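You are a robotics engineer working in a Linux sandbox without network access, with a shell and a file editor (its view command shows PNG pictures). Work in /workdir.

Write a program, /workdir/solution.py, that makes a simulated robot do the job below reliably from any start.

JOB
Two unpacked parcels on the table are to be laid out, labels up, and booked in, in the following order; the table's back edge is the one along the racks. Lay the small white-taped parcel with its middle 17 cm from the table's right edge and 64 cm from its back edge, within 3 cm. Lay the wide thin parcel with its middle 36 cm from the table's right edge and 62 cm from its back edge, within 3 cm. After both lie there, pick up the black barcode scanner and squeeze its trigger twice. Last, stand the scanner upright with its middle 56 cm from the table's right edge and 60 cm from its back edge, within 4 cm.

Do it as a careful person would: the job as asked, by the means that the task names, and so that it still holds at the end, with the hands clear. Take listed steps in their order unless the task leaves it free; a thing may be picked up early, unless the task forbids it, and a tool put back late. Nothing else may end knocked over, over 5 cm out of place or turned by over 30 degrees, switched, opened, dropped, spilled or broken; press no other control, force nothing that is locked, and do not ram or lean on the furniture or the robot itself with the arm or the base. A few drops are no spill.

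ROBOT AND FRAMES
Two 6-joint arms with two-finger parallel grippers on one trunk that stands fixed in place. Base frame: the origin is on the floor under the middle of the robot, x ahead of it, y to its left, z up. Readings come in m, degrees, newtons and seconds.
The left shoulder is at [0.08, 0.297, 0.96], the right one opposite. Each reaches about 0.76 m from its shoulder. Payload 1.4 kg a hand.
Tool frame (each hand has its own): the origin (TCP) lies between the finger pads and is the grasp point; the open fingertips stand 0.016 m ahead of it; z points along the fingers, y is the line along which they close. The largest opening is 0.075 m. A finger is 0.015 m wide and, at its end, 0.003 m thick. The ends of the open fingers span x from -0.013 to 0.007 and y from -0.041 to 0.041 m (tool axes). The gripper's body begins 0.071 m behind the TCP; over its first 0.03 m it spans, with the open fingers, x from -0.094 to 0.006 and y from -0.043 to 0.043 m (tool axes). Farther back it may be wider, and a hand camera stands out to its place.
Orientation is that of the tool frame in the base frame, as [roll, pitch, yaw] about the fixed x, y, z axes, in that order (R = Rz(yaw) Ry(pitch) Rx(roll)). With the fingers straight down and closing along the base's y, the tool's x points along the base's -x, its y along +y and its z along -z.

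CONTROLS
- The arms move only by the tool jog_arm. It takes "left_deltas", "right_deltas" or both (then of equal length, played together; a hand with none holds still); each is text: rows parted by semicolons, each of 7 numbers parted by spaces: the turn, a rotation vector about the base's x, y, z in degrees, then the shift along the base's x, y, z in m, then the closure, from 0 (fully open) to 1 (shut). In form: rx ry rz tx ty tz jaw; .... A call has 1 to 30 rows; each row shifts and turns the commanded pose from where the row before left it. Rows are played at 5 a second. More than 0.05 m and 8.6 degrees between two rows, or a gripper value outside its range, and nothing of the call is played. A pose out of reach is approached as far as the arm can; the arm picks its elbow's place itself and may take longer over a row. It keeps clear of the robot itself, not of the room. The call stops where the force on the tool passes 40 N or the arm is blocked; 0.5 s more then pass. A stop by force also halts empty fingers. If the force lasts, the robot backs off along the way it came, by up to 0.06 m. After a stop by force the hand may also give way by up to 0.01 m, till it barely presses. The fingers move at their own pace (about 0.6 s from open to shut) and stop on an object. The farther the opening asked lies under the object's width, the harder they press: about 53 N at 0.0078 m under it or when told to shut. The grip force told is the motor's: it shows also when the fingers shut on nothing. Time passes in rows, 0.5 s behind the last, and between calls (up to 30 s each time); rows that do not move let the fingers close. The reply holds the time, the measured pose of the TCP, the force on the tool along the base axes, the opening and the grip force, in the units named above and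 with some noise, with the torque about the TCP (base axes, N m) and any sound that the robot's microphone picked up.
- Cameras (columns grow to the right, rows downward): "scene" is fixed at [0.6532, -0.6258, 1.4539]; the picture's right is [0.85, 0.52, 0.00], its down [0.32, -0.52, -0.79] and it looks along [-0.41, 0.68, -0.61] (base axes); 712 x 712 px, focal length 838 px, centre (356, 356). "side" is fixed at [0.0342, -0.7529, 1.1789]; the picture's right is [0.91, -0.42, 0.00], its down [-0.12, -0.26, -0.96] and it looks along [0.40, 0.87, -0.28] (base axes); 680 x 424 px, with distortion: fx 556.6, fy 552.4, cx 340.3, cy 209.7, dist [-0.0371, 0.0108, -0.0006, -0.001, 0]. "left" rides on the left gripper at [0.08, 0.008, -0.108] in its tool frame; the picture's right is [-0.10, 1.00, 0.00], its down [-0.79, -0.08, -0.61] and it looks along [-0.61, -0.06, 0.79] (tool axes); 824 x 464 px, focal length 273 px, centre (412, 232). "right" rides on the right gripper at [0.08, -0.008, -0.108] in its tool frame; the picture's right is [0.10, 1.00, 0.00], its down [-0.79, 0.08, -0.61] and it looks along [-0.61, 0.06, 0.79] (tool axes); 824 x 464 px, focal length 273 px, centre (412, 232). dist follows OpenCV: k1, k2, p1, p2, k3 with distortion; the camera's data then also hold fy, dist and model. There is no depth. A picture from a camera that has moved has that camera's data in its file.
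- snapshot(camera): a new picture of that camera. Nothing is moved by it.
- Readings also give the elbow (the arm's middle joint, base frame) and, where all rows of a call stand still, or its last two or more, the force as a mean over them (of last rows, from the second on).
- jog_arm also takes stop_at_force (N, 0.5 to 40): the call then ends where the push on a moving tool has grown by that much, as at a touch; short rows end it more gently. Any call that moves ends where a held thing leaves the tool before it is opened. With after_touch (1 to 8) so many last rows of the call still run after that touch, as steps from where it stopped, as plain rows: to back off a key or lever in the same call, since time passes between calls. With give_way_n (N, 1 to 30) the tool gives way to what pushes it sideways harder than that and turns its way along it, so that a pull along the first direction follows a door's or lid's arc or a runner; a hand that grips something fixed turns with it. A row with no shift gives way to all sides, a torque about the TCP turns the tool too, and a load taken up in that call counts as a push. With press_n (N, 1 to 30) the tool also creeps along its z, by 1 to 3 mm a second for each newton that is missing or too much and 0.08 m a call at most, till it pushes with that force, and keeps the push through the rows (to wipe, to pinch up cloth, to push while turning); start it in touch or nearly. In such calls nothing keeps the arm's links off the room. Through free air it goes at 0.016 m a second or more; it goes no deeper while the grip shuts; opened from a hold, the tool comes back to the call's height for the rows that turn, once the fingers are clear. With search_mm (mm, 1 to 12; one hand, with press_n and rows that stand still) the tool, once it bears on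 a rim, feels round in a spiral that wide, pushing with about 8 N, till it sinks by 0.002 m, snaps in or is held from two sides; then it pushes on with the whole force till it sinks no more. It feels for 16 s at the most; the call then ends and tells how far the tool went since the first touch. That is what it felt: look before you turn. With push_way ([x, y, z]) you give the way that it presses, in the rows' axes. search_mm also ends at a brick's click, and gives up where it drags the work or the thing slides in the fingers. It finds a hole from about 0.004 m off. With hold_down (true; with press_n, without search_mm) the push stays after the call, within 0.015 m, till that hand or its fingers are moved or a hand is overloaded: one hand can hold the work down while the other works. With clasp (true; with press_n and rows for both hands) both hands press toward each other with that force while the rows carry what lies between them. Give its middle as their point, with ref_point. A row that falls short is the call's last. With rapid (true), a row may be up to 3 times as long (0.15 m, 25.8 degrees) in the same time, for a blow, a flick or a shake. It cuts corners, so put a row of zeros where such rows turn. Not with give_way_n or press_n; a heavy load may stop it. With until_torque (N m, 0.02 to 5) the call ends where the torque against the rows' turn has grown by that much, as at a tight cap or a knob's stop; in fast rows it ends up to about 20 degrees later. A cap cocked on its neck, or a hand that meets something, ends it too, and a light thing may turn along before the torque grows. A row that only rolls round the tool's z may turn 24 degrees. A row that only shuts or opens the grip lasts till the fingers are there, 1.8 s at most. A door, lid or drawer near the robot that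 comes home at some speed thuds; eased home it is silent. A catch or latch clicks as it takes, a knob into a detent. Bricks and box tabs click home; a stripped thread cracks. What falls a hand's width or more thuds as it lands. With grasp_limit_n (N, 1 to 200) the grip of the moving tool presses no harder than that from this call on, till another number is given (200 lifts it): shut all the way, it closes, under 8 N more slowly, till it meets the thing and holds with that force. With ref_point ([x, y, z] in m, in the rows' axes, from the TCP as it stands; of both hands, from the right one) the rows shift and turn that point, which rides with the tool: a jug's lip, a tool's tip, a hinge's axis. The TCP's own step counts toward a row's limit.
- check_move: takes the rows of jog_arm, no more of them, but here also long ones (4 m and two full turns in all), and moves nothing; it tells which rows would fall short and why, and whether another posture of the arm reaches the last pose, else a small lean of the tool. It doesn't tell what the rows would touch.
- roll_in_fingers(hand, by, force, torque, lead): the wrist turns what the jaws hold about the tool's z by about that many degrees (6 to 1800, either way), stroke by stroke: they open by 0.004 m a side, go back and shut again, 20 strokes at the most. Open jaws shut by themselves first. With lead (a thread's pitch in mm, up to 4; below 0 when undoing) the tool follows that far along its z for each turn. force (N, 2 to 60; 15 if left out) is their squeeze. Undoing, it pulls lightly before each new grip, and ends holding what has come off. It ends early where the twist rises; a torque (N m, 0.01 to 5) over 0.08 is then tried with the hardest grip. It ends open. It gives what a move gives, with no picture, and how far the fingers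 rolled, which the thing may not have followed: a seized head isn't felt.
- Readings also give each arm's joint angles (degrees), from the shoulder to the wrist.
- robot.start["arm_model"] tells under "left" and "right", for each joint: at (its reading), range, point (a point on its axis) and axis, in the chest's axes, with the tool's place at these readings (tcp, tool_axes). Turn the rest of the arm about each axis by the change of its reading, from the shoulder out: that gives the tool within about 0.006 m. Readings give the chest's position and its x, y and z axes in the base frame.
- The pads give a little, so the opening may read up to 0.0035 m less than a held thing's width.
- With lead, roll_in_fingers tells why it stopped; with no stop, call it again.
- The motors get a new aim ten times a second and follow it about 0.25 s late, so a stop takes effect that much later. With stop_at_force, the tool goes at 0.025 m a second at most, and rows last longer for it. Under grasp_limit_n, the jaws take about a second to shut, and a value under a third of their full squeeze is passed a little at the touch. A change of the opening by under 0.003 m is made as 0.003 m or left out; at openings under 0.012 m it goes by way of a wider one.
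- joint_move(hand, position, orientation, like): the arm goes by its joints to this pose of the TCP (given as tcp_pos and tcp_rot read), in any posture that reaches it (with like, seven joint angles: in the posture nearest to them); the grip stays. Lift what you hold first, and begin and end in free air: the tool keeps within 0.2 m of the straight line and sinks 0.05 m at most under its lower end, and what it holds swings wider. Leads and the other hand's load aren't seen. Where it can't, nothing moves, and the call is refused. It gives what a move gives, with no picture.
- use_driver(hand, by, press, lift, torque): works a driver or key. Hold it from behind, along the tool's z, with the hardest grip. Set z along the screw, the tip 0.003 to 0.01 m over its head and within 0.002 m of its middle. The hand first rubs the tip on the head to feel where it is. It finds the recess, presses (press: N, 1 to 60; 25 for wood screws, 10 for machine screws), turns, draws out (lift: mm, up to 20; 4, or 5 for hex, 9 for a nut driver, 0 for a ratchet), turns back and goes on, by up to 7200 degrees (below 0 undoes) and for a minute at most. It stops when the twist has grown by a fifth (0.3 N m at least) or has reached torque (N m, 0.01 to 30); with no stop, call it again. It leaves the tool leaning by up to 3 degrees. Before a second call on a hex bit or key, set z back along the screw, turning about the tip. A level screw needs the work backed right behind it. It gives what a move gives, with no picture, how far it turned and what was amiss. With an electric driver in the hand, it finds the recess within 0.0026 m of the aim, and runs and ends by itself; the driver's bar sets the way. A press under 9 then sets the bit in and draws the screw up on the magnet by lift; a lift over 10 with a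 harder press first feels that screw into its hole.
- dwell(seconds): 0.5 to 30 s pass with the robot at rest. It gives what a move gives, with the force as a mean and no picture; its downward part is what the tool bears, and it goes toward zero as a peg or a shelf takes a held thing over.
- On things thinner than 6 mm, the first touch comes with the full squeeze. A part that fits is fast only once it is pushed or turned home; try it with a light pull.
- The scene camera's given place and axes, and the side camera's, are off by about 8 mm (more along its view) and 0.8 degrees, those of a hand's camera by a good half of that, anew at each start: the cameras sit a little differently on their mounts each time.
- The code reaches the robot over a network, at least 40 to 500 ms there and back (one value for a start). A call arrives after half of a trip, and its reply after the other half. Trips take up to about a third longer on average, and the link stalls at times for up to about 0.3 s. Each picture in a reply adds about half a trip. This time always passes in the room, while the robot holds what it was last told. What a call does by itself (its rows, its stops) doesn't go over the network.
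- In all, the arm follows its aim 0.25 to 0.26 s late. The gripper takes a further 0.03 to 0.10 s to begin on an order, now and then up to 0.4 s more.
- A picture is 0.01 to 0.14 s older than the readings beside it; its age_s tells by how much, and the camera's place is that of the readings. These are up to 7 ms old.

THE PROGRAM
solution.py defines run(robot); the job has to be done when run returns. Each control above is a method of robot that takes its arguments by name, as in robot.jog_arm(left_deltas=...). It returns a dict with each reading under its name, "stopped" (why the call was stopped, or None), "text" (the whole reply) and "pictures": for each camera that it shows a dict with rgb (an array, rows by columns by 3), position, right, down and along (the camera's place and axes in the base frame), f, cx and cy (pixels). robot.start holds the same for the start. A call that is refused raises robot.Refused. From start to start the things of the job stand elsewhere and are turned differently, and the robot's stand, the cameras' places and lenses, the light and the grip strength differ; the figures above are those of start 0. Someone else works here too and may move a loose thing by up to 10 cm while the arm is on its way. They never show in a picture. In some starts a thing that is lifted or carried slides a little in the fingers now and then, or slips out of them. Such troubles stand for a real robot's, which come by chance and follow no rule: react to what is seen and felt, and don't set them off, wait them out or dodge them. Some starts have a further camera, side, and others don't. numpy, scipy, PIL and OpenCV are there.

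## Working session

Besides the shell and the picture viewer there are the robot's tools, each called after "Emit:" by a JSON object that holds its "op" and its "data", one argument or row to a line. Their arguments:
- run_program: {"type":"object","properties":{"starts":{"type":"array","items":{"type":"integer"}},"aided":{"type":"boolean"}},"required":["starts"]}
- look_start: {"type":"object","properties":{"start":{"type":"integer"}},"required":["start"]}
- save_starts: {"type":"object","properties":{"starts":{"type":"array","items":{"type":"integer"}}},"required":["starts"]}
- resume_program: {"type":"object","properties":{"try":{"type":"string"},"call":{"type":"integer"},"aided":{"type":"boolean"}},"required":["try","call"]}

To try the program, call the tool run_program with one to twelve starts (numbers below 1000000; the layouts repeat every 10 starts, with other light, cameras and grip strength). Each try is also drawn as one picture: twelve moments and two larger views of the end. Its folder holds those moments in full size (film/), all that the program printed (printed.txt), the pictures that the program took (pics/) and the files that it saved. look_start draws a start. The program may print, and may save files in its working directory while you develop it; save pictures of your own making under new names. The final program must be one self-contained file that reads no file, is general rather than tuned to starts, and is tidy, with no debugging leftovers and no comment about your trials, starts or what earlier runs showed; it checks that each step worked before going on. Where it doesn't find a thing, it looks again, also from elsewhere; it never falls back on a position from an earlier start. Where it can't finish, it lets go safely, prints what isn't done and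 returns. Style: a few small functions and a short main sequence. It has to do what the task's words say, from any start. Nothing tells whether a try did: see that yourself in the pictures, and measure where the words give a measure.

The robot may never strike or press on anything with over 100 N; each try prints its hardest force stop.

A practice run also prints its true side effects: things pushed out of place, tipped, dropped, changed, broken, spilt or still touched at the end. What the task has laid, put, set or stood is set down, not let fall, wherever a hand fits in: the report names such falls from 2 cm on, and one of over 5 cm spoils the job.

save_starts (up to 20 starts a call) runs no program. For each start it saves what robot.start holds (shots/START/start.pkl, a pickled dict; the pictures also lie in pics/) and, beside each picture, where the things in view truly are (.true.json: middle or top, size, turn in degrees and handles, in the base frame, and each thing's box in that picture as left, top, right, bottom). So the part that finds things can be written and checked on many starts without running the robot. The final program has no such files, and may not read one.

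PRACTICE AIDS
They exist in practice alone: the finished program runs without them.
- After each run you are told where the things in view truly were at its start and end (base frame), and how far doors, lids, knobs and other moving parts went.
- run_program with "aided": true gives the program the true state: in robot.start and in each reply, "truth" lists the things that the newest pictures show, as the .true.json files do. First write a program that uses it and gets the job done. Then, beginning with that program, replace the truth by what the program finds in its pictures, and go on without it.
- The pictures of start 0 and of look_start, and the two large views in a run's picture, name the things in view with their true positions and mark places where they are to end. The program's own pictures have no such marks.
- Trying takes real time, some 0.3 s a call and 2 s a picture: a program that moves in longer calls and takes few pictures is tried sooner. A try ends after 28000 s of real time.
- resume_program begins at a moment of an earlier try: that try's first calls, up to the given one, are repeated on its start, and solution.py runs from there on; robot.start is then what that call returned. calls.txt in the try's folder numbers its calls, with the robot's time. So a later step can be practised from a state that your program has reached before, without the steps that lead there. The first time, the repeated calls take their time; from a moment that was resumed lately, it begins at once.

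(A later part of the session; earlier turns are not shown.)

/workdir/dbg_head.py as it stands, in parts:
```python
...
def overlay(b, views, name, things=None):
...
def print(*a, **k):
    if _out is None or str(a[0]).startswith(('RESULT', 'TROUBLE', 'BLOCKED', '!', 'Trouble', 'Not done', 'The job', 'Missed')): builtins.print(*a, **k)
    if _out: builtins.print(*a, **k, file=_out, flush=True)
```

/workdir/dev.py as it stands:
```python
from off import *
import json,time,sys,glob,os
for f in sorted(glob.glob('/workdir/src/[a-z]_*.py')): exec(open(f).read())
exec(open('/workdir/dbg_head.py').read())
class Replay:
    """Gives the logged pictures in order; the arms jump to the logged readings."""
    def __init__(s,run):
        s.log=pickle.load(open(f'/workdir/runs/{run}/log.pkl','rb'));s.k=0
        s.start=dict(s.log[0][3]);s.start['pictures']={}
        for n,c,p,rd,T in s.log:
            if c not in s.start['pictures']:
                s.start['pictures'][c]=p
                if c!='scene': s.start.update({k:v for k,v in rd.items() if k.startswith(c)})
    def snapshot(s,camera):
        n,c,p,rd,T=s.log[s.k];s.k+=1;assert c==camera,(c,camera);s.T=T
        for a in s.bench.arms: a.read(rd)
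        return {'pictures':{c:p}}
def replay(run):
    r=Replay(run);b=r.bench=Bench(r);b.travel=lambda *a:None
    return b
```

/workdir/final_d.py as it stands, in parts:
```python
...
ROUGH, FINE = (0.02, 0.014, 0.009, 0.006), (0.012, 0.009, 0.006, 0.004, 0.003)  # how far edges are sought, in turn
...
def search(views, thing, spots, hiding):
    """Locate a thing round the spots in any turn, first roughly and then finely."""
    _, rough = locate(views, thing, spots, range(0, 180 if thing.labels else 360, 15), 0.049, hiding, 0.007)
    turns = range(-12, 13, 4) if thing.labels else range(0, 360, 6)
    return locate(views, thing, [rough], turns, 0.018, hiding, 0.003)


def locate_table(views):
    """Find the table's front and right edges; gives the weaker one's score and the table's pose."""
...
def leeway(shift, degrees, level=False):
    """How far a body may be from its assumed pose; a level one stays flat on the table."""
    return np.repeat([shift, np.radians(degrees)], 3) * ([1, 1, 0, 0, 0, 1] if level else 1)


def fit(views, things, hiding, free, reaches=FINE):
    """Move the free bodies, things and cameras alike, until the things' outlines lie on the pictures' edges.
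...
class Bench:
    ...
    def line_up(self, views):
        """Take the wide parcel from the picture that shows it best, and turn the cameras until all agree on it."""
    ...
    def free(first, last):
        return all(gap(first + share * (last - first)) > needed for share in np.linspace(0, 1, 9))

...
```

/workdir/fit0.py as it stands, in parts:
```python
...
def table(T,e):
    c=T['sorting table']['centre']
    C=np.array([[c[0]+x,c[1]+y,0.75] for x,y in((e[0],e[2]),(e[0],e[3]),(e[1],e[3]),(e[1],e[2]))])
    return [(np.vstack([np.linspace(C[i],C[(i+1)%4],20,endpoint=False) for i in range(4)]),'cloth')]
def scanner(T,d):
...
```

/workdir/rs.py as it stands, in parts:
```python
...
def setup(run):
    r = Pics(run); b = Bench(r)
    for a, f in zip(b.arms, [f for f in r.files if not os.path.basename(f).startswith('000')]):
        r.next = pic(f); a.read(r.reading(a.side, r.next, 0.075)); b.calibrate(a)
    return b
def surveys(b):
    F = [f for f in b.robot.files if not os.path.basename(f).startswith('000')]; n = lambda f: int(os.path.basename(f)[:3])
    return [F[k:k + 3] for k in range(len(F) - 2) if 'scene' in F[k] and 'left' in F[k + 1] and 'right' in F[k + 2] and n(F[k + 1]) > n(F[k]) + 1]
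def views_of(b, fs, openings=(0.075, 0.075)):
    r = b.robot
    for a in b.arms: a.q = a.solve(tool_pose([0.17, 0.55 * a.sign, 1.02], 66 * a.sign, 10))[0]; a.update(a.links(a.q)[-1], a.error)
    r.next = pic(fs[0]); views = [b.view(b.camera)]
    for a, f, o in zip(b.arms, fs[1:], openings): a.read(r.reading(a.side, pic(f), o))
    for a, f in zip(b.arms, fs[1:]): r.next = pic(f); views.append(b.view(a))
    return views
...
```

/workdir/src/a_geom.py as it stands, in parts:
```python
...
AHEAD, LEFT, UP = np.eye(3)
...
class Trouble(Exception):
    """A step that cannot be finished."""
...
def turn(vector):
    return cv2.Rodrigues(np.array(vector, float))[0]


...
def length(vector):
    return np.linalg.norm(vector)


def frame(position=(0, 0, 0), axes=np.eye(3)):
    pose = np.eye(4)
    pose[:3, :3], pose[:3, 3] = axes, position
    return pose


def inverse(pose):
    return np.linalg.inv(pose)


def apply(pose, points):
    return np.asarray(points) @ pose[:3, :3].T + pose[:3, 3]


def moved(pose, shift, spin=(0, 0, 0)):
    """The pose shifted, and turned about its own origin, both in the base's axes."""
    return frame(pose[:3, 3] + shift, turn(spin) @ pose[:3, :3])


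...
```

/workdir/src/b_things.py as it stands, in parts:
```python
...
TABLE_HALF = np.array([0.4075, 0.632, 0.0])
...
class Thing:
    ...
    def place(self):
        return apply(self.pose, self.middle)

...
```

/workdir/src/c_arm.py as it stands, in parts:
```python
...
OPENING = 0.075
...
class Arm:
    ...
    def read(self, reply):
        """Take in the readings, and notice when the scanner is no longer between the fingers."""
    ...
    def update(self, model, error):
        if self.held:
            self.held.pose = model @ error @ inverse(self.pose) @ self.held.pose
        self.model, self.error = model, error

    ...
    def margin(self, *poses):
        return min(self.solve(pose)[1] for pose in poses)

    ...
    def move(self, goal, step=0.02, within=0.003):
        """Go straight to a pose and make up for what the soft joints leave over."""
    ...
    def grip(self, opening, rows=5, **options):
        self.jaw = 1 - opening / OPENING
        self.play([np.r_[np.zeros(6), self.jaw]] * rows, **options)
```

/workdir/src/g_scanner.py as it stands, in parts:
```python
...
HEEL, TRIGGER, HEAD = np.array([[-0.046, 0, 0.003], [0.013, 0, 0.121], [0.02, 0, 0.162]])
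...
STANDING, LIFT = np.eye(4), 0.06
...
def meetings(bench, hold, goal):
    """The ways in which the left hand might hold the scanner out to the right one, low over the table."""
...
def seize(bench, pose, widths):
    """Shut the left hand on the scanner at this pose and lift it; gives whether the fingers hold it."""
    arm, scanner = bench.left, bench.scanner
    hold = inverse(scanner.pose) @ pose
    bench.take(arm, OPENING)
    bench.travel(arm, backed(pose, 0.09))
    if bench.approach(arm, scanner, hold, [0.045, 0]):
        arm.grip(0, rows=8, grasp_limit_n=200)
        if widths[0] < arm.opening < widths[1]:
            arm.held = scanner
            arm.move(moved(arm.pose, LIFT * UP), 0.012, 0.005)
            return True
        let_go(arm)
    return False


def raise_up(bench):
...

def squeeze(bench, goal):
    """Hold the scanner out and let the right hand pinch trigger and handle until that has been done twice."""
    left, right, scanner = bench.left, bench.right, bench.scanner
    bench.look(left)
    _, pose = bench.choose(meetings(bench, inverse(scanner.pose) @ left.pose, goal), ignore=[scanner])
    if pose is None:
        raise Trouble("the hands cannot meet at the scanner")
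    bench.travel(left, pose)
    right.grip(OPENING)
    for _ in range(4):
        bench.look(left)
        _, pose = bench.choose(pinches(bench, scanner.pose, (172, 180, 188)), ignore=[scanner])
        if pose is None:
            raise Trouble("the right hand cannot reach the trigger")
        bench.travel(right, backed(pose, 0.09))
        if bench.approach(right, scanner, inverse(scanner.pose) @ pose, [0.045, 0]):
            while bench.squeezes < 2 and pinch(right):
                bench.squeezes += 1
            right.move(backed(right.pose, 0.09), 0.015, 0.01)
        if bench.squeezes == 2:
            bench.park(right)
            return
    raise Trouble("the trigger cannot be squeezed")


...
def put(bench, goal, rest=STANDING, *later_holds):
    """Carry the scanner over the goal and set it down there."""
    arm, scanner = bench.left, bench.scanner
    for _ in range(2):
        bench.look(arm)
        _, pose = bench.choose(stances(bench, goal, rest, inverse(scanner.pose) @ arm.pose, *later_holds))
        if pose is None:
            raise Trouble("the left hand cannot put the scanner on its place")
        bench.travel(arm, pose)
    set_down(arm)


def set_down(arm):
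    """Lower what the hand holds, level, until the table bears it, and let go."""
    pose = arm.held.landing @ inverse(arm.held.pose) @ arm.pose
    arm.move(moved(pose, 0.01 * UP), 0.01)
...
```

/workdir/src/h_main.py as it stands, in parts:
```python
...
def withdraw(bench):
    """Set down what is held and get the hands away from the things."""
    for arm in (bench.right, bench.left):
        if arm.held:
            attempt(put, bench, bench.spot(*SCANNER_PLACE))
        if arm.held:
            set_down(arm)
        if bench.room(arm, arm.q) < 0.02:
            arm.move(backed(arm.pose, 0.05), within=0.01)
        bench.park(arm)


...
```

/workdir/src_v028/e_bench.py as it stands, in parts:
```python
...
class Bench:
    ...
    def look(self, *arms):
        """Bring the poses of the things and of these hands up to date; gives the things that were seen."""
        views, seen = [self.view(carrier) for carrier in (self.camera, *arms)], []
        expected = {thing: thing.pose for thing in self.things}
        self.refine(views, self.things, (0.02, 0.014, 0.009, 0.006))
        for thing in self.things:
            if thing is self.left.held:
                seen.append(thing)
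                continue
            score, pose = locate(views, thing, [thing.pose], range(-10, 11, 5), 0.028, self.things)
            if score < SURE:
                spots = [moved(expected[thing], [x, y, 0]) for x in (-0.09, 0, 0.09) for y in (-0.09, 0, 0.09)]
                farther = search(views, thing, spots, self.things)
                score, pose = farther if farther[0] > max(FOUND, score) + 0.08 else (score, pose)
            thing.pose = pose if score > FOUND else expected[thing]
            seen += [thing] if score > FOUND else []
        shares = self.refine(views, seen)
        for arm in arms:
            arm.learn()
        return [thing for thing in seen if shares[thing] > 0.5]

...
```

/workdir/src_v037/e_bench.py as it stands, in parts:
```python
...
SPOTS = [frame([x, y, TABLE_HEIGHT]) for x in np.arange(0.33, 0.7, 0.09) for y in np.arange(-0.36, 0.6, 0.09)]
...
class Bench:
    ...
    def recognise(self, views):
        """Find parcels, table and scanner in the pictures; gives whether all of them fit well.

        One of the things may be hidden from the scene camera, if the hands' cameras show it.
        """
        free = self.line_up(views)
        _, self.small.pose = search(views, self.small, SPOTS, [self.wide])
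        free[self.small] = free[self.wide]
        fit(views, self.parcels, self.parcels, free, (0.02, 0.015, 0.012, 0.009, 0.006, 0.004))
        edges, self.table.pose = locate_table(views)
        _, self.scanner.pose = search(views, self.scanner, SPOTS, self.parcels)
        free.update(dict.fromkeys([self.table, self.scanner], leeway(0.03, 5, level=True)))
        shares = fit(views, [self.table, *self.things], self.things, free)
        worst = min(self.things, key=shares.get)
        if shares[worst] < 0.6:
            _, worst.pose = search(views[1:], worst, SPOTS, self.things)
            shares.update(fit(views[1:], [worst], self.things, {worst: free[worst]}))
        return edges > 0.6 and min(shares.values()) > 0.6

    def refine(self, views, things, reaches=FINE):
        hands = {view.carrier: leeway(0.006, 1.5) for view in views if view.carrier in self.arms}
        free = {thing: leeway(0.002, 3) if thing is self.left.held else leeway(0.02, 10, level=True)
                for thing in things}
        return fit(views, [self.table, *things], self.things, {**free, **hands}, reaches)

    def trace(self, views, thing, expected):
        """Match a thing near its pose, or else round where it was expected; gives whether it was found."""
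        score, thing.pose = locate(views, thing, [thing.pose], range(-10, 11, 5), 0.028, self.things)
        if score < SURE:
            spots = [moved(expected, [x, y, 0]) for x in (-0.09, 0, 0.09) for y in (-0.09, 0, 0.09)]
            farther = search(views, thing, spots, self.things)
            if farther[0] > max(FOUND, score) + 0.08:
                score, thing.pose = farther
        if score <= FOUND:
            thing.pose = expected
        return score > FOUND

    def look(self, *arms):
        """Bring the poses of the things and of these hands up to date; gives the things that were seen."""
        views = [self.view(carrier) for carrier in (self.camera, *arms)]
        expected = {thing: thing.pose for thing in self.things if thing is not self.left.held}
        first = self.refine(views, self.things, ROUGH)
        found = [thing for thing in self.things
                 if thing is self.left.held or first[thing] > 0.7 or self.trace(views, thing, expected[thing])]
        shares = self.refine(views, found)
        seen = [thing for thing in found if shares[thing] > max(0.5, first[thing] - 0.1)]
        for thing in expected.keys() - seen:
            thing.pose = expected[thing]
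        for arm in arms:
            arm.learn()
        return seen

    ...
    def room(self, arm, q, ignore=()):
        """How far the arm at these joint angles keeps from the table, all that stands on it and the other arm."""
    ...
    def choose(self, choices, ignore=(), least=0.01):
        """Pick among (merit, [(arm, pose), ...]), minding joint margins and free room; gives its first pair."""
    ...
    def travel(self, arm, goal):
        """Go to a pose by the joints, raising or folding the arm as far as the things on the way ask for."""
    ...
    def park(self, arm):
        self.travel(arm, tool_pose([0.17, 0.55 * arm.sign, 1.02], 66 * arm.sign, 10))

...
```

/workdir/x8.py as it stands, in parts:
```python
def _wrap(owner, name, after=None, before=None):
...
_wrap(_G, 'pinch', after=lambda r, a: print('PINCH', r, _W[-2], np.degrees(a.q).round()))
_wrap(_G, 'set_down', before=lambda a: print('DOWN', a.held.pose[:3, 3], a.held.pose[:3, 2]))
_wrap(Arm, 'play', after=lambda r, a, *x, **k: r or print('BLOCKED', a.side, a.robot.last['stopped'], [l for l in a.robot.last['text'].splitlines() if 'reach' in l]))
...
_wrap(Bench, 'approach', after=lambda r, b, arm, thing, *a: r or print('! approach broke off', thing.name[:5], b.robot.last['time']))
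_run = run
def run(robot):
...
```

View /workdir/view/lie.png

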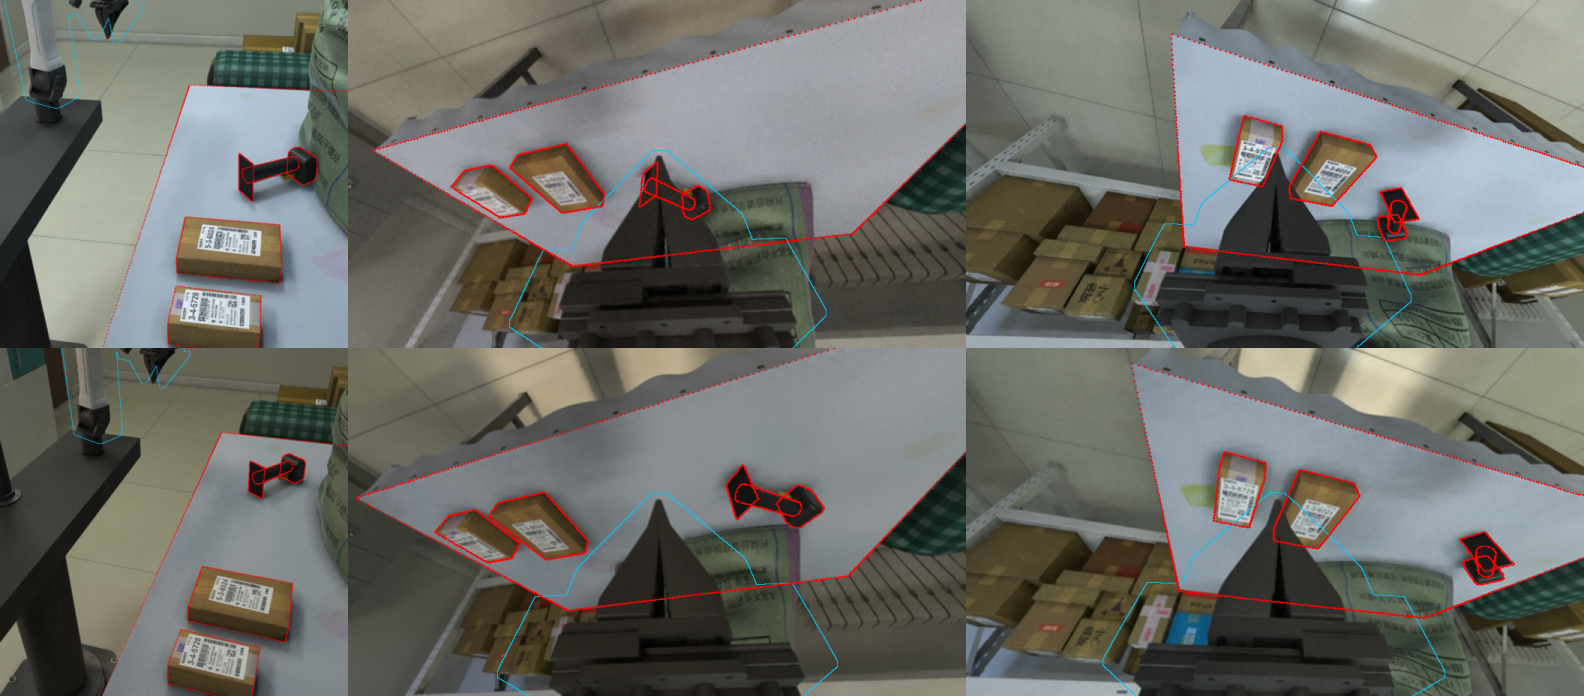

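```bash
cd /workdir && python3 - <<'E'
def sub(f, a, b):
    s=open(f).read(); assert s.count(a)==1,(f,a,s.count(a)); open(f,'w').write(s.replace(a,b))
f='src/e_bench.py'
sub(f,'''        One of the things may be hidden from the scene camera, if the hands' cameras show it.
''','''        The scanner may have fallen over, and a thing that the hands' cameras show may be hidden from the other.
''')
sub(f,'''        if shares[worst] < 0.6:
            _, worst.pose = search(views[1:], worst, SPOTS, self.things)
            shares.update(fit(views[1:], [worst], self.things, {worst: free[worst]}))
        return edges > 0.6 and min(shares.values()) > 0.6
''','''        for some in (views, views[1:]):
            if shares[worst] < 0.6:
                starts = [search(some, worst, [spot @ rest for spot in SPOTS], self.things)[1] for rest in worst.rests]
                shares[worst] = self.best_fit(some, worst, starts, free[worst])
        return edges > 0.6 and min(shares.values()) > 0.6

    def best_fit(self, views, thing, starts, freedom):
        """Fit a thing's outline from each of these poses and keep the best; gives its share of edges found."""
        found = []
        for start in starts:
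            thing.pose = start
            found.append((fit(views, [thing], self.things, {thing: freedom})[thing], thing.pose))
        share, thing.pose = max(found, key=lambda each: each[0])
        return share
''')
sub(f,'''        """Match a thing near its pose, or else round where it was expected; gives whether it was found."""
''','''        """Match a thing near its pose, or else round where it was expected; gives whether it was found."""
        if thing is self.left.held:
            hand, slides = self.left.pose, itertools.product(np.arange(0, 0.05, 0.012), (0, -0.15, 0.15, -0.3, 0.3))
            starts = [hand @ frame(axes=turn(swing * LEFT)) @ inverse(hand) @ moved(expected, -drop * UP)
                      for drop, swing in slides]
            return self.best_fit(views, thing, starts, leeway(0.006, 5)) > 0.5
''')
sub(f,'''        expected = {thing: thing.pose for thing in self.things if thing is not self.left.held}
        first = self.refine(views, self.things, ROUGH)
        found = [thing for thing in self.things
                 if thing is self.left.held or first[thing] > 0.7 or self.trace(views, thing, expected[thing])]
''','''        expected = {thing: thing.pose for thing in self.things}
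        first = self.refine(views, self.things, ROUGH)
        found = [thing for thing in self.things if first[thing] > 0.7 or self.trace(views, thing, expected[thing])]
''')
sub(f,'''            return True
        self.park(arm)
''','''            return True
        if self.left.held:
            raise Trouble("the scanner is not to be seen in the hand")
        self.park(arm)
''')
f='src/g_scanner.py'
sub(f,'''            arm.move(moved(arm.pose, LIFT * UP), 0.012, 0.005)
''','''            arm.move(moved(arm.pose, LIFT * UP), 0.012, 0.01)
''')
sub(f,'''def squeeze(bench, goal):
''','''def check_hold(bench):
    """Look how the left hand holds the scanner's head; gives the hand's pose in the scanner's frame."""
    bench.look(bench.left)
    hold = inverse(bench.scanner.pose) @ bench.left.pose
    if length(hold[:3, 3] - HEAD) > 0.02:
        raise Trouble("the scanner has slid in the fingers")
    return hold


def squeeze(bench, goal):
''')
sub(f,'''    bench.look(left)
    _, pose = bench.choose(meetings(bench, inverse(scanner.pose) @ left.pose, goal), ignore=[scanner])
''','''    _, pose = bench.choose(meetings(bench, check_hold(bench), goal), ignore=[scanner])
''')
sub(f,'''        bench.look(left)
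        _, pose = bench.choose(pinches''','''        check_hold(bench)
        _, pose = bench.choose(pinches''')
sub(f,'''    set_down(arm)


def set_down(arm):
    """Lower what the hand holds, level, until the table bears it, and let go."""
''','''    set_down(bench, arm)


def set_down(bench, arm):
    """Lower what the hand holds, level, until the table bears it, and let go."""
    bench.look(arm)
''')
f='src/h_main.py'
sub(f,'set_down(arm)','set_down(bench, arm)')
sub(f,'bench.room(arm, arm.q) < 0.02','bench.room(arm, arm.q) < 0.04')
E
cat > x9.py <<'E'
exec(open('x8.py').read()) if False else None
E
python3 - <<'E'
s=open('/workdir/x8.py').read()
s=s.replace("before=lambda a: print('DOWN', a.held.pose[:3, 3], a.held.pose[:3, 2]))","before=lambda b, a: print('DOWN', a.held.pose[:3, 3], a.held.pose[:3, 2]))")
open('/workdir/x8.py','w').write(s)
hook='''
_wrap(Bench, 'best_fit', after=lambda r, b, views, t, starts, f: print('  BESTFIT', len(views), t.name[:5], round(r, 2), err3(b)))
_wrap(Bench, 'refine', after=lambda r, b, views, things, *a: b.left.held and print('      held share', round(r.get(b.scanner, -1), 2), err3(b)))
_wrap(_G, 'raise_up', before=lambda b: print('! RAISE rest', [k for k, r in enumerate(b.scanner.rests) if r is b.scanner.rest], b.scanner.place, err3(b)))
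_wrap(_G, 'seize', after=lambda r, b, pose, w: print('SEIZE', r, b.left.opening, np.degrees(b.left.q).round(), err3(b)))
def err3(b):
    o = b.robot.T.get('barcode scanner')
    if o is None or b.scanner.pose is None: return ''
    return f"sc err {((b.scanner.place - o['centre']) * 1000).round().astype(int)} tilt {np.degrees(np.arccos(b.scanner.pose[2, 2])):.0f}/{o['tilt']}"
_done = []
_squeeze = squeeze
def squeeze(b, goal):
    if not _done:
        _done.append(1); arm = b.left; sc = b.scanner
        rng = np.random.default_rng(int(abs(b.camera.pose[0, 3]) * 1e7)); kind = rng.choice(KINDS)
        if kind == 'slide':
            d = rng.uniform(0.008, 0.042); drag = rng.choice([0, 0.02, 0.04]) * rng.choice([-1, 1]); print('! FORCED slide', round(d, 3), drag)
            low = sc.landing @ inverse(sc.pose) @ arm.pose; hold = inverse(arm.pose) @ sc.pose; ahead = sc.pose[:3, 0] * [1, 1, 0]
            arm.move(moved(low, 0.001 * UP), 0.012, 0.004); arm.held = None; arm.grip(OPENING)
            arm.move(moved(low, d * UP), 0.012, 0.003)
            if drag: arm.move(arm.pose @ frame(axes=turn(LEFT * drag * 8)), 0.012, 0.003)
            arm.grip(0, rows=8, grasp_limit_n=200)
            sc.pose = arm.pose @ hold; arm.held = sc
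            if drag: arm.move(moved(low, (d + 0.012) * UP), 0.012, 0.005)
            else: arm.move(moved(low, LIFT * UP), 0.012, 0.005)
        else:
            for _ in range(200):
                az = rng.choice([0, 90, -90, 180], p=[.25, .25, .25, .25]) + rng.normal(0, 10)
                level = sc.landing; level = moved(level, np.r_[rng.normal(0, 0.05, 2), 0], UP * rng.normal(0, 0.4)); way = level[:3, :3] @ turn(UP * np.radians(az))[:, 0]
                pose = moved(level, 0.035 * UP, np.cross(UP, way) * np.radians(32 if abs(np.cos(np.radians(az))) > 0.7 else 22)); hand = pose @ inverse(sc.pose) @ arm.pose
                tip = apply(inverse(b.table.pose), level[:3, 3] + 0.26 * way) + TABLE_HALF; foot = apply(inverse(b.table.pose), level[:3, 3]) + TABLE_HALF
                if arm.margin(hand) > 5 and 0.02 < tip[0] < 0.42 and tip[1] > 0.44 and foot[0] > 0.08 and foot[1] > 0.5: break
            print('! FORCED fall', round(az), way)
            b.travel(arm, hand); arm.held = None; arm.grip(OPENING, rows=8); arm.held = sc; arm.grip(0, rows=6)
    _squeeze(b, goal)
KINDS = ['slide', 'fall', 'fall']
'''
open('/workdir/x9.py','w').write(s.replace('_run = run', hook+'_run = run'))
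E
./mk.sh x9.py
```

```text
1268 solution.py
```

Emit:
{"op": "run_program", "data": {
  "starts": [70,71,72,73,74,75,76,77,78,79],
  "aided": true
}}

```text
start 70: the program ran to its end; ended at 367 s after 138 calls; force stops 0; side effects: handset is still touched; picture: runs/056_start70/film.png
truly, at the start (base frame, m): slim white-taped parcel middle [0.489, 0.018, 0.777], turned 0.0 degrees; sorting table middle [0.674, 0.27, 0.375], turned -90.0 degrees; thin flat parcel middle [0.434, 0.138, 0.772], turned 0.0 degrees; barcode scanner middle [0.449, 0.277, 0.846], turned -79.0 degrees; barcode scanner trigger middle [0.416, 0.27, 0.875], turned to -0.0 degrees (shut 0.0, open 12.0)
truly, at the end (base frame, m): slim white-taped parcel middle [0.451, -0.198, 0.777], turned -1.0 degrees; sorting table middle [0.674, 0.27, 0.375], turned -90.0 degrees; thin flat parcel middle [0.464, -0.011, 0.772], turned 0.0 degrees; barcode scanner middle [0.155, 0.54, 0.925], turned -27.0 degrees; barcode scanner trigger middle [0.15, 0.525, 0.966], turned to -0.0 degrees (shut 0.0, open 12.0)
truly, parts that move: barcode scanner trigger turns from 0 (shut) to 12 (open) degrees: -0 at the start, -0 to -0 on the way, -0 at the end
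! FORCED fall -89 [0.2024 0.9793 0.    ]
Trouble: the scanner has slipped out of the fingers
Trouble: the table, the parcels and the scanner are not all to be seen
Not done: squeeze the trigger twice, stand the scanner on its place, check the result

start 71: the program ran to its end; ended at 372 s after 185 calls; force stops 0; side effects: none; picture: runs/056_start71/film.png
truly, at the start (base frame, m): slim white-taped parcel middle [0.403, -0.161, 0.777], turned 0.0 degrees; sorting table middle [0.724, 0.22, 0.375], turned -90.0 degrees; thin flat parcel middle [0.432, 0.045, 0.772], turned 0.0 degrees; barcode scanner middle [0.452, 0.193, 0.846], turned -173.0 degrees; barcode scanner trigger middle [0.448, 0.226, 0.875], turned to -0.0 degrees (shut 0.0, open 12.0)
truly, at the end (base frame, m): slim white-taped parcel middle [0.5, -0.247, 0.777], turned -1.0 degrees; sorting table middle [0.724, 0.22, 0.375], turned -90.0 degrees; thin flat parcel middle [0.519, -0.064, 0.772], turned 0.0 degrees; barcode scanner middle [0.532, 0.144, 0.846], turned -130.0 degrees; barcode scanner trigger middle [0.506, 0.165, 0.875], turned to -0.0 degrees (shut 0.0, open 12.0)
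truly, parts that move: barcode scanner trigger turns from 0 (shut) to 12 (open) degrees: -0 at the start, -0 to 12 on the way, -0 at the end
! FORCED slide 0.011 -0.04
The job is done.

start 72: the program ran to its end; ended at 602 s after 258 calls; force stops 0; side effects: handset is still touched; picture: runs/056_start72/film.png
truly, at the start (base frame, m): slim white-taped parcel middle [0.485, -0.134, 0.777], turned 0.0 degrees; sorting table middle [0.774, 0.22, 0.375], turned -90.0 degrees; thin flat parcel middle [0.551, 0.136, 0.772], turned 0.0 degrees; barcode scanner middle [0.634, 0.361, 0.846], turned -72.0 degrees; barcode scanner trigger middle [0.602, 0.35, 0.875], turned to -0.0 degrees (shut 0.0, open 12.0)
truly, at the end (base frame, m): slim white-taped parcel middle [0.545, -0.253, 0.777], turned -1.0 degrees; sorting table middle [0.774, 0.22, 0.375], turned -90.0 degrees; thin flat parcel middle [0.56, -0.054, 0.772], turned -1.0 degrees; barcode scanner middle [0.153, 0.482, 0.954], turned 163.0 degrees; barcode scanner trigger middle [0.165, 0.523, 0.961], turned to -0.0 degrees (shut 0.0, open 12.0)
truly, parts that move: barcode scanner trigger turns from 0 (shut) to 12 (open) degrees: -0 at the start, -0 to -0 on the way, -0 at the end
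! approach broke off small 74.8
Trouble: the left hand is held up on its way
Trouble: the left hand is held up on its way
! RAISE rest [3] [0.5961 0.4562 0.7808] sc err [4 3 0] tilt 88/88
Trouble: the left arm finds no free way
! FORCED fall -92 [-0.0398 -0.9992  0.    ]
Trouble: the scanner has slipped out of the fingers
Trouble: the table, the parcels and the scanner are not all to be seen
Not done: squeeze the trigger twice, stand the scanner on its place, check the result

start 73: the program ran to its end; ended at 376 s after 182 calls; force stops 0; side effects: handset is still touched; picture: runs/056_start73/film.png
truly, at the start (base frame, m): slim white-taped parcel middle [0.548, -0.072, 0.777], turned 0.0 degrees; sorting table middle [0.774, 0.22, 0.375], turned -90.0 degrees; thin flat parcel middle [0.46, 0.068, 0.772], turned 0.0 degrees; barcode scanner middle [0.555, 0.222, 0.846], turned -177.0 degrees; barcode scanner trigger middle [0.554, 0.255, 0.875], turned to -0.0 degrees (shut 0.0, open 12.0)
truly, at the end (base frame, m): slim white-taped parcel middle [0.544, -0.252, 0.777], turned -1.0 degrees; sorting table middle [0.774, 0.22, 0.375], turned -90.0 degrees; thin flat parcel middle [0.56, -0.053, 0.772], turned 2.0 degrees; barcode scanner middle [0.169, 0.503, 0.926], turned 158.0 degrees; barcode scanner trigger middle [0.18, 0.539, 0.948], turned to -0.0 degrees (shut 0.0, open 12.0)
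truly, parts that move: barcode scanner trigger turns from 0 (shut) to 12 (open) degrees: -0 at the start, -0 to -0 on the way, -0 at the end
! approach broke off wide  126.0
! FORCED fall 81 [-0.7435  0.6687  0.    ]
Trouble: the scanner has slipped out of the fingers
! RAISE rest [4] [ 0.5661 -0.0536  0.7808] sc err [ 284 -312 -161] tilt 88/16
Trouble: no hand can get at the fallen scanner
! RAISE rest [4] [ 0.5663 -0.054   0.7808] sc err [ 275 -307 -157] tilt 88/16
Trouble: no hand can get at the fallen scanner
Trouble: the left hand is held up on its way
Trouble: the left hand is held up on its way
Not done: squeeze the trigger twice, stand the scanner on its place, check the result

start 74: the program ran to its end; ended at 156 s after 49 calls; force stops 0; side effects: none; picture: runs/056_start74/film.png
truly, at the start (base frame, m): slim white-taped parcel middle [0.342, 0.032, 0.777], turned 0.0 degrees; sorting table middle [0.674, 0.22, 0.375], turned -90.0 degrees; thin flat parcel middle [0.45, 0.159, 0.772], turned 0.0 degrees; barcode scanner middle [0.494, 0.279, 0.846], turned 95.0 degrees; barcode scanner trigger middle [0.527, 0.282, 0.875], turned to -0.0 degrees (shut 0.0, open 12.0)
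truly, at the end (base frame, m): slim white-taped parcel middle [0.342, 0.032, 0.777], turned 0.0 degrees; sorting table middle [0.674, 0.22, 0.375], turned -90.0 degrees; thin flat parcel middle [0.45, 0.159, 0.772], turned 0.0 degrees; barcode scanner middle [0.494, 0.279, 0.846], turned 95.0 degrees; barcode scanner trigger middle [0.527, 0.282, 0.875], turned to -0.0 degrees (shut 0.0, open 12.0)
truly, parts that move: barcode scanner trigger turns from 0 (shut) to 12 (open) degrees: -0 at the start, -0 to -0 on the way, -0 at the end
Trouble: the table, the parcels and the scanner are not all to be seen
Not done: lay the small parcel, lay the wide parcel, squeeze the trigger twice, stand the scanner on its place, check the result

start 75: the program ran to its end; ended at 486 s after 249 calls; force stops 0; side effects: none; picture: runs/056_start75/film.png
truly, at the start (base frame, m): slim white-taped parcel middle [0.456, -0.145, 0.777], turned 0.0 degrees; sorting table middle [0.774, 0.17, 0.375], turned -90.0 degrees; thin flat parcel middle [0.556, 0.11, 0.772], turned 0.0 degrees; barcode scanner middle [0.518, 0.32, 0.846], turned -171.0 degrees; barcode scanner trigger middle [0.513, 0.353, 0.875], turned to -0.0 degrees (shut 0.0, open 12.0)
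truly, at the end (base frame, m): slim white-taped parcel middle [0.544, -0.294, 0.777], turned -1.0 degrees; sorting table middle [0.774, 0.17, 0.375], turned -90.0 degrees; thin flat parcel middle [0.559, -0.112, 0.772], turned -2.0 degrees; barcode scanner middle [0.584, 0.096, 0.846], turned 70.0 degrees; barcode scanner trigger middle [0.616, 0.084, 0.875], turned to -0.0 degrees (shut 0.0, open 12.0)
truly, parts that move: barcode scanner trigger turns from 0 (shut) to 12 (open) degrees: -0 at the start, -0 to 12 on the way, -0 at the end
! FORCED fall 11 [0.6478 0.7618 0.    ]
Trouble: the left hand is held up on its way
Trouble: the scanner has slipped out of the fingers
The job is done.

start 76: the program ran to its end; ended at 491 s after 256 calls; force stops 0; side effects: none; picture: runs/056_start76/film.png
truly, at the start (base frame, m): slim white-taped parcel middle [0.514, -0.131, 0.777], turned 0.0 degrees; sorting table middle [0.674, 0.22, 0.375], turned -90.0 degrees; thin flat parcel middle [0.486, 0.039, 0.772], turned 0.0 degrees; barcode scanner middle [0.488, 0.39, 0.846], turned 20.0 degrees; barcode scanner trigger middle [0.499, 0.358, 0.875], turned to -0.0 degrees (shut 0.0, open 12.0)
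truly, at the end (base frame, m): slim white-taped parcel middle [0.442, -0.252, 0.777], turned 0.0 degrees; sorting table middle [0.674, 0.22, 0.375], turned -90.0 degrees; thin flat parcel middle [0.463, -0.061, 0.772], turned 1.0 degrees; barcode scanner middle [0.485, 0.137, 0.846], turned 70.0 degrees; barcode scanner trigger middle [0.516, 0.126, 0.875], turned to -0.0 degrees (shut 0.0, open 12.0)
truly, parts that move: barcode scanner trigger turns from 0 (shut) to 12 (open) degrees: -0 at the start, -0 to 12 on the way, -0 at the end
! FORCED fall -9 [ 0.7923 -0.6102  0.    ]
Trouble: the scanner has slipped out of the fingers
! RAISE rest [1] [0.5378 0.3691 0.8029] sc err [-1  6  0] tilt 86/86
! RAISE rest [1] [0.4251 0.2945 0.8   ] sc err [-4  7 -3] tilt 86/86
The job is done.

start 77: the program ran to its end; ended at 406 s after 209 calls; force stops 0; side effects: none; picture: runs/056_start77/film.png
truly, at the start (base frame, m): slim white-taped parcel middle [0.472, 0.011, 0.777], turned 0.0 degrees; sorting table middle [0.724, 0.22, 0.375], turned -90.0 degrees; thin flat parcel middle [0.544, 0.16, 0.772], turned 0.0 degrees; barcode scanner middle [0.504, 0.288, 0.846], turned 86.0 degrees; barcode scanner trigger middle [0.537, 0.285, 0.875], turned to -0.0 degrees (shut 0.0, open 12.0)
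truly, at the end (base frame, m): slim white-taped parcel middle [0.499, -0.248, 0.777], turned -2.0 degrees; sorting table middle [0.724, 0.22, 0.375], turned -90.0 degrees; thin flat parcel middle [0.515, -0.055, 0.772], turned 2.0 degrees; barcode scanner middle [0.53, 0.142, 0.846], turned 70.0 degrees; barcode scanner trigger middle [0.561, 0.13, 0.875], turned to -0.0 degrees (shut 0.0, open 12.0)
truly, parts that move: barcode scanner trigger turns from 0 (shut) to 12 (open) degrees: -0 at the start, -0 to 12 on the way, -0 at the end
! approach broke off small 79.4
! FORCED slide 0.018 -0.0
The job is done.

start 78: the program ran to its end; ended at 427 s after 216 calls; force stops 0; side effects: none; picture: runs/056_start78/film.png
truly, at the start (base frame, m): slim white-taped parcel middle [0.506, -0.173, 0.777], turned 0.0 degrees; sorting table middle [0.724, 0.17, 0.375], turned -90.0 degrees; thin flat parcel middle [0.43, 0.091, 0.772], turned 0.0 degrees; barcode scanner middle [0.385, 0.253, 0.846], turned 48.0 degrees; barcode scanner trigger middle [0.41, 0.231, 0.875], turned to -0.0 degrees (shut 0.0, open 12.0)
truly, at the end (base frame, m): slim white-taped parcel middle [0.498, -0.301, 0.777], turned -1.0 degrees; sorting table middle [0.724, 0.17, 0.375], turned -90.0 degrees; thin flat parcel middle [0.511, -0.105, 0.772], turned -2.0 degrees; barcode scanner middle [0.529, 0.096, 0.846], turned 70.0 degrees; barcode scanner trigger middle [0.561, 0.085, 0.875], turned to -0.0 degrees (shut 0.0, open 12.0)
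truly, parts that move: barcode scanner trigger turns from 0 (shut) to 12 (open) degrees: -0 at the start, -0 to 12 on the way, -0 at the end
! approach broke off wide  98.2
! FORCED slide 0.019 -0.02
Trouble: the scanner has slid in the fingers
The job is done.

start 79: the program ran to its end; ended at 368 s after 203 calls; force stops 0; side effects: none; picture: runs/056_start79/film.png
truly, at the start (base frame, m): slim white-taped parcel middle [0.369, -0.039, 0.777], turned 0.0 degrees; sorting table middle [0.674, 0.22, 0.375], turned -90.0 degrees; thin flat parcel middle [0.362, 0.089, 0.772], turned 0.0 degrees; barcode scanner middle [0.448, 0.437, 0.846], turned 18.0 degrees; barcode scanner trigger middle [0.458, 0.405, 0.875], turned to -0.0 degrees (shut 0.0, open 12.0)
truly, at the end (base frame, m): slim white-taped parcel middle [0.451, -0.247, 0.777], turned -2.0 degrees; sorting table middle [0.674, 0.22, 0.375], turned -90.0 degrees; thin flat parcel middle [0.466, -0.057, 0.772], turned -1.0 degrees; barcode scanner middle [0.485, 0.147, 0.846], turned 70.0 degrees; barcode scanner trigger middle [0.516, 0.135, 0.875], turned to -0.0 degrees (shut 0.0, open 12.0)
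truly, parts that move: barcode scanner trigger turns from 0 (shut) to 12 (open) degrees: -0 at the start, -0 to 12 on the way, -0 at the end
! FORCED slide 0.014 0.02
BLOCKED left None ["left hand out of reach, approached as far as the arm can: row 1 (row 1: the arm can't take that pose from this posture; short by 0.0 m and 4.0 degrees)"]
The job is done.
```

```bash
cd /workdir && cat runs/056_start74/full.txt | cut -c1-220; echo; cat runs/056_start72/full.txt | cut -c1-260 | sed -n 14,80p
```

```text
SURVEY False wide [5 3] -0.4 | small [3 3] -0.7 | scanner [5 2] -0.4 | table [138   1] -0.5
SURVEY False wide [2 5] -0.2 | small [0 5] -0.7 | scanner [2 4] -0.3 | table [138   5] -0.1
SURVEY False wide [8 0] -0.7 | small [6 1] -1.1 | scanner [ 9 -2] -0.6 | table [160  -4] -0.8
Trouble: the table, the parcels and the scanner are not all to be seen
Not done: lay the small parcel, lay the wide parcel, squeeze the trigger twice, stand the scanner on its place, check the result
calls 49 time 156.0

   look ['wide ', 'small', 'scann'] ['[ 1.8  1.5 -0.6  3.1 -2.7 -0.2][10  3 -1] e2/0.3'] wide [3 4] -0.1 | small [1 3] -0.2 | scanner [3 2] 0.3 | table [2 3] -0.1
STROKE left [ 0.0078 -0.1598] tilt 30.0 [-17.  37.   4.  15.  -1.   8.] [array([0.5537, 0.1399]), array([ 0.546 , -0.2505]), array([0.6367, 0.3627])]
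   look ['wide ', 'small'] ['[ 1.9  1.9 -0.7  3.1 -2.7 -0.2][ 9  4 -1] e2/0.2'] wide [2 4] -0.5 | small [1 3] -0.1 | scanner [3 2] 0.3 | table [2 3] -0.1
   look ['wide ', 'small'] ['[ 1.8  1.9 -0.7  3.1 -2.4 -0.2][ 9  4 -1] e1/0.8'] wide [2 4] -0.5 | small [1 2] 0.1 | scanner [3 2] 0.3 | table [2 3] -0.1
   look ['wide ', 'small'] ['[ 1.7  1.7 -0.7  3.1 -2.2 -0.2][10  3 -1] e1/0.5'] wide [2 4] -0.4 | small [1 2] 0.1 | scanner [3 2] 0.3 | table [2 3] -0.1
STROKE left [-0.0012 -0.0462] tilt 22.0 [-27.  53. -23.  34.  -1. -84.] [array([ 0.5641, -0.0121]), array([ 0.546 , -0.2506]), array([0.6367, 0.3627])]
   look ['wide ', 'small'] ['[ 1.7  1.8 -0.7  3.1 -2.  -0.2][10  3 -1] e1/0.4'] wide [2 3] -0.0 | small [1 2] 0.1 | scanner [3 2] 0.3 | table [2 3] -0.1
   look ['wide ', 'small', 'scann'] ['[ 1.4  1.3 -0.5  3.3 -2.2 -0.4][11  3 -2] e5/0.6'] wide [2 3] 0.0 | small [1 2] 0.1 | scanner [3 2] 0.6 | table [2 3] -0.1
   look ['wide ', 'small', 'scann'] ['[ 1.3  0.9 -0.5  3.3 -2.2 -0.7][12  3 -2] e4/0.5'] wide [2 3] 0.0 | small [1 2] 0.1 | scanner [2 2] -0.8 | table [2 3] -0.1
Trouble: the left hand is held up on its way
Trouble: the left hand is held up on its way
  BESTFIT 3 scann 0.84 sc err [4 3 0] tilt 88/88
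SURVEY True wide [3 3] -0.0 | small [1 2] 0.1 | scanner [4 3] 1.2 | table [2 3] -0.2
! RAISE rest [3] [0.5961 0.4562 0.7808] sc err [4 3 0] tilt 88/88
   look ['wide ', 'small', 'scann'] ['[ 0.9  0.4 -0.1  3.5 -2.3 -1. ][14  5 -3] e2/0.7'] wide [3 3] -0.2 | small [1 2] 0.1 | scanner [4 2] 1.8 | table [2 3] -0.2
   look ['wide ', 'small', 'scann'] ['[ 0.9  0.3 -0.   3.7 -2.3 -1.2][15  5 -3] e1/0.5'] wide [3 3] 0.0 | small [1 2] 0.1 | scanner [4 2] 1.7 | table [2 3] -0.2
SEIZE True 0.0353 [ 17.  59. -40.  45. -19.  44.] sc err [4 4 2] tilt 88/88
      held share 0.8 sc err [ 4  4 -2] tilt 87/88
      held share 0.8 sc err [ 4  4 -2] tilt 87/88
   look ['wide ', 'small', 'scann'] ['[ 0.8  0.5 -0.   3.7 -2.4 -1.2][15  5 -3] e2/0.5'] wide [3 3] -0.0 | small [1 2] 0.1 | scanner [4 4] 2.2 | table [2 3] -0.2
      held share 0.84 sc err [ 2 -1  2] tilt 1/2
      held share 0.87 sc err [ 1 -1  2] tilt 1/2
   look ['wide ', 'small', 'scann'] ['[ 0.7  0.2  0.1  3.7 -2.4 -1.3][16  5 -3] e5/0.7'] wide [3 3] 0.0 | small [1 2] 0.1 | scanner [ 1 -1] 0.0 | table [2 3] -0.2
DOWN [0.5239 0.297  0.7807] [0.0002 0.0008 1.    ]
      held share 0.81 sc err [ 1 -2  3] tilt 0/1
      held share 0.83 sc err [ 1 -2  3] tilt 0/1
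   look ['wide ', 'small', 'scann'] ['[ 0.7  0.   0.3  3.7 -2.5 -1.4][16  4 -3] e4/0.9'] wide [3 3] 0.0 | small [1 2] 0.1 | scanner [ 1 -2] -0.0 | table [2 3] -0.2
   look ['wide ', 'small', 'scann'] ['[ 0.8 -0.1  0.2  3.7 -2.7 -1.4][17  3 -3] e2/0.5'] wide [3 3] -0.0 | small [1 2] 0.1 | scanner [2 1] 0.5 | table [2 3] -0.2
Trouble: the left arm finds no free way
SURVEY True wide [2 3] 0.1 | small [0 2] -0.0 | scanner [1 2] 0.5 | table [1 4] -0.1
   look ['wide ', 'small', 'scann'] ['[ 0.8 -0.3  0.5  3.8 -2.6 -1.2][17  4 -4] e1/0.5'] wide [1 3] -0.0 | small [0 2] 0.2 | scanner [1 3] 0.6 | table [1 4] -0.1
   look ['wide ', 'small', 'scann'] ['[ 0.8 -0.4  0.6  3.8 -2.5 -1.1][17  4 -4] e1/0.3'] wide [1 3] 0.0 | small [0 2] 0.2 | scanner [1 2] 0.8 | table [1 4] -0.1
SEIZE True 0.0658 [ -3.  21.  -4.  34.  17. -18.] sc err [2 2 0] tilt 0/1
LIFTED 0.0658 [ -3.  21.  -4.  34.  17. -18.]
! FORCED fall -92 [-0.0398 -0.9992  0.    ]
Trouble: the scanner has slipped out of the fingers
  BESTFIT 3 scann 0.12 sc err [ 466  -14 -173] tilt 88/32
  BESTFIT 2 scann 0.15 sc err [ 461   -9 -169] tilt 103/32
SURVEY False wide [2 2] 0.2 | small [1 1] 0.1 | scanner [461  -9] 95.4 | table [0 5] 0.0
  BESTFIT 3 scann 0.2 sc err [ -11 -680 -167] tilt 88/26
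  BESTFIT 2 scann 0.13 sc err [ 165  -67 -163] tilt 103/26
SURVEY False wide [2 1] 0.1 | small [0 0] 0.5 | scanner [165 -67] 88.2 | table [0 0] -0.1
  BESTFIT 3 scann 0.12 sc err [ 319 -609  -96] tilt 0/20
  BESTFIT 2 scann 0.29 sc err [  1 175 -96] tilt 0/20
SURVEY False wide [3 2] 0.2 | small [1 2] 0.4 | scanner [  1 175] -29.7 | table [2 3] -0.0
Trouble: the table, the parcels and the scanner are not all to be seen
Not done: squeeze the trigger twice, stand the scanner on its place, check the result
calls 258 time 602.4
```

```bash
cd /workdir && ls runs/056_start74/pics | grep png | tr '\n' ' '; cat > rs8.py <<'E'
import sys
exec(open('/workdir/rs.py').read().split("if __name__")[0])
import builtins
run=sys.argv[1]; b=setup(run); fs=surveys(b)
known={x:x.pose for x in (b.camera,*b.arms)}
for k in map(int,sys.argv[2:]):
    views=views_of(b,fs[k]); 
    for v in views: builtins.print('  wide',round(search([v],b.wide,SPOTS,())[0],2),search([v],b.wide,SPOTS,())[1][:2,3].round(3))
    free=b.line_up(views)
    _,b.small.pose=search(views,b.small,SPOTS,[b.wide]); free[b.small]=free[b.wide]
    fit(views,b.parcels,b.parcels,free,(0.02,0.015,0.012,0.009,0.006,0.004))
    e,b.table.pose=locate_table(views); sc=b.scanner
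    s,sc.pose=search(views,sc,SPOTS,b.parcels)
    free.update(dict.fromkeys([b.table,sc],leeway(0.03,5,level=True)))
    sh=fit(views,[b.table,*b.things],b.things,free); builtins.print(run,k,'edges',round(e,2),'upright',round(s,2),np.round(list(sh.values()),2),[t.place[:2].round(3) for t in (b.table,*b.things)])
    overlay(b,views,f'view/rs{k}.png')
E
python3 rs8.py 056_start74 0
```

```text
000_left.png 000_right.png 000_scene.png 000_side.png 006_left.png 012_right.png 018_scene.png 027_left.png 028_right.png 035_scene.png 042_left.png 043_right.png 050_scene.png 056_left.png 058_right.png   wide 0.6 [0.461 0.159]
  wide 0.65 [0.444 0.163]
  wide 0.52 [0.427 0.122]
056_start74 0 edges 0.55 upright 0.66 [0.37 0.93 0.93 0.9 ] [array([0.811, 0.221]), array([0.454, 0.162]), array([0.344, 0.035]), array([0.499, 0.281])]
```

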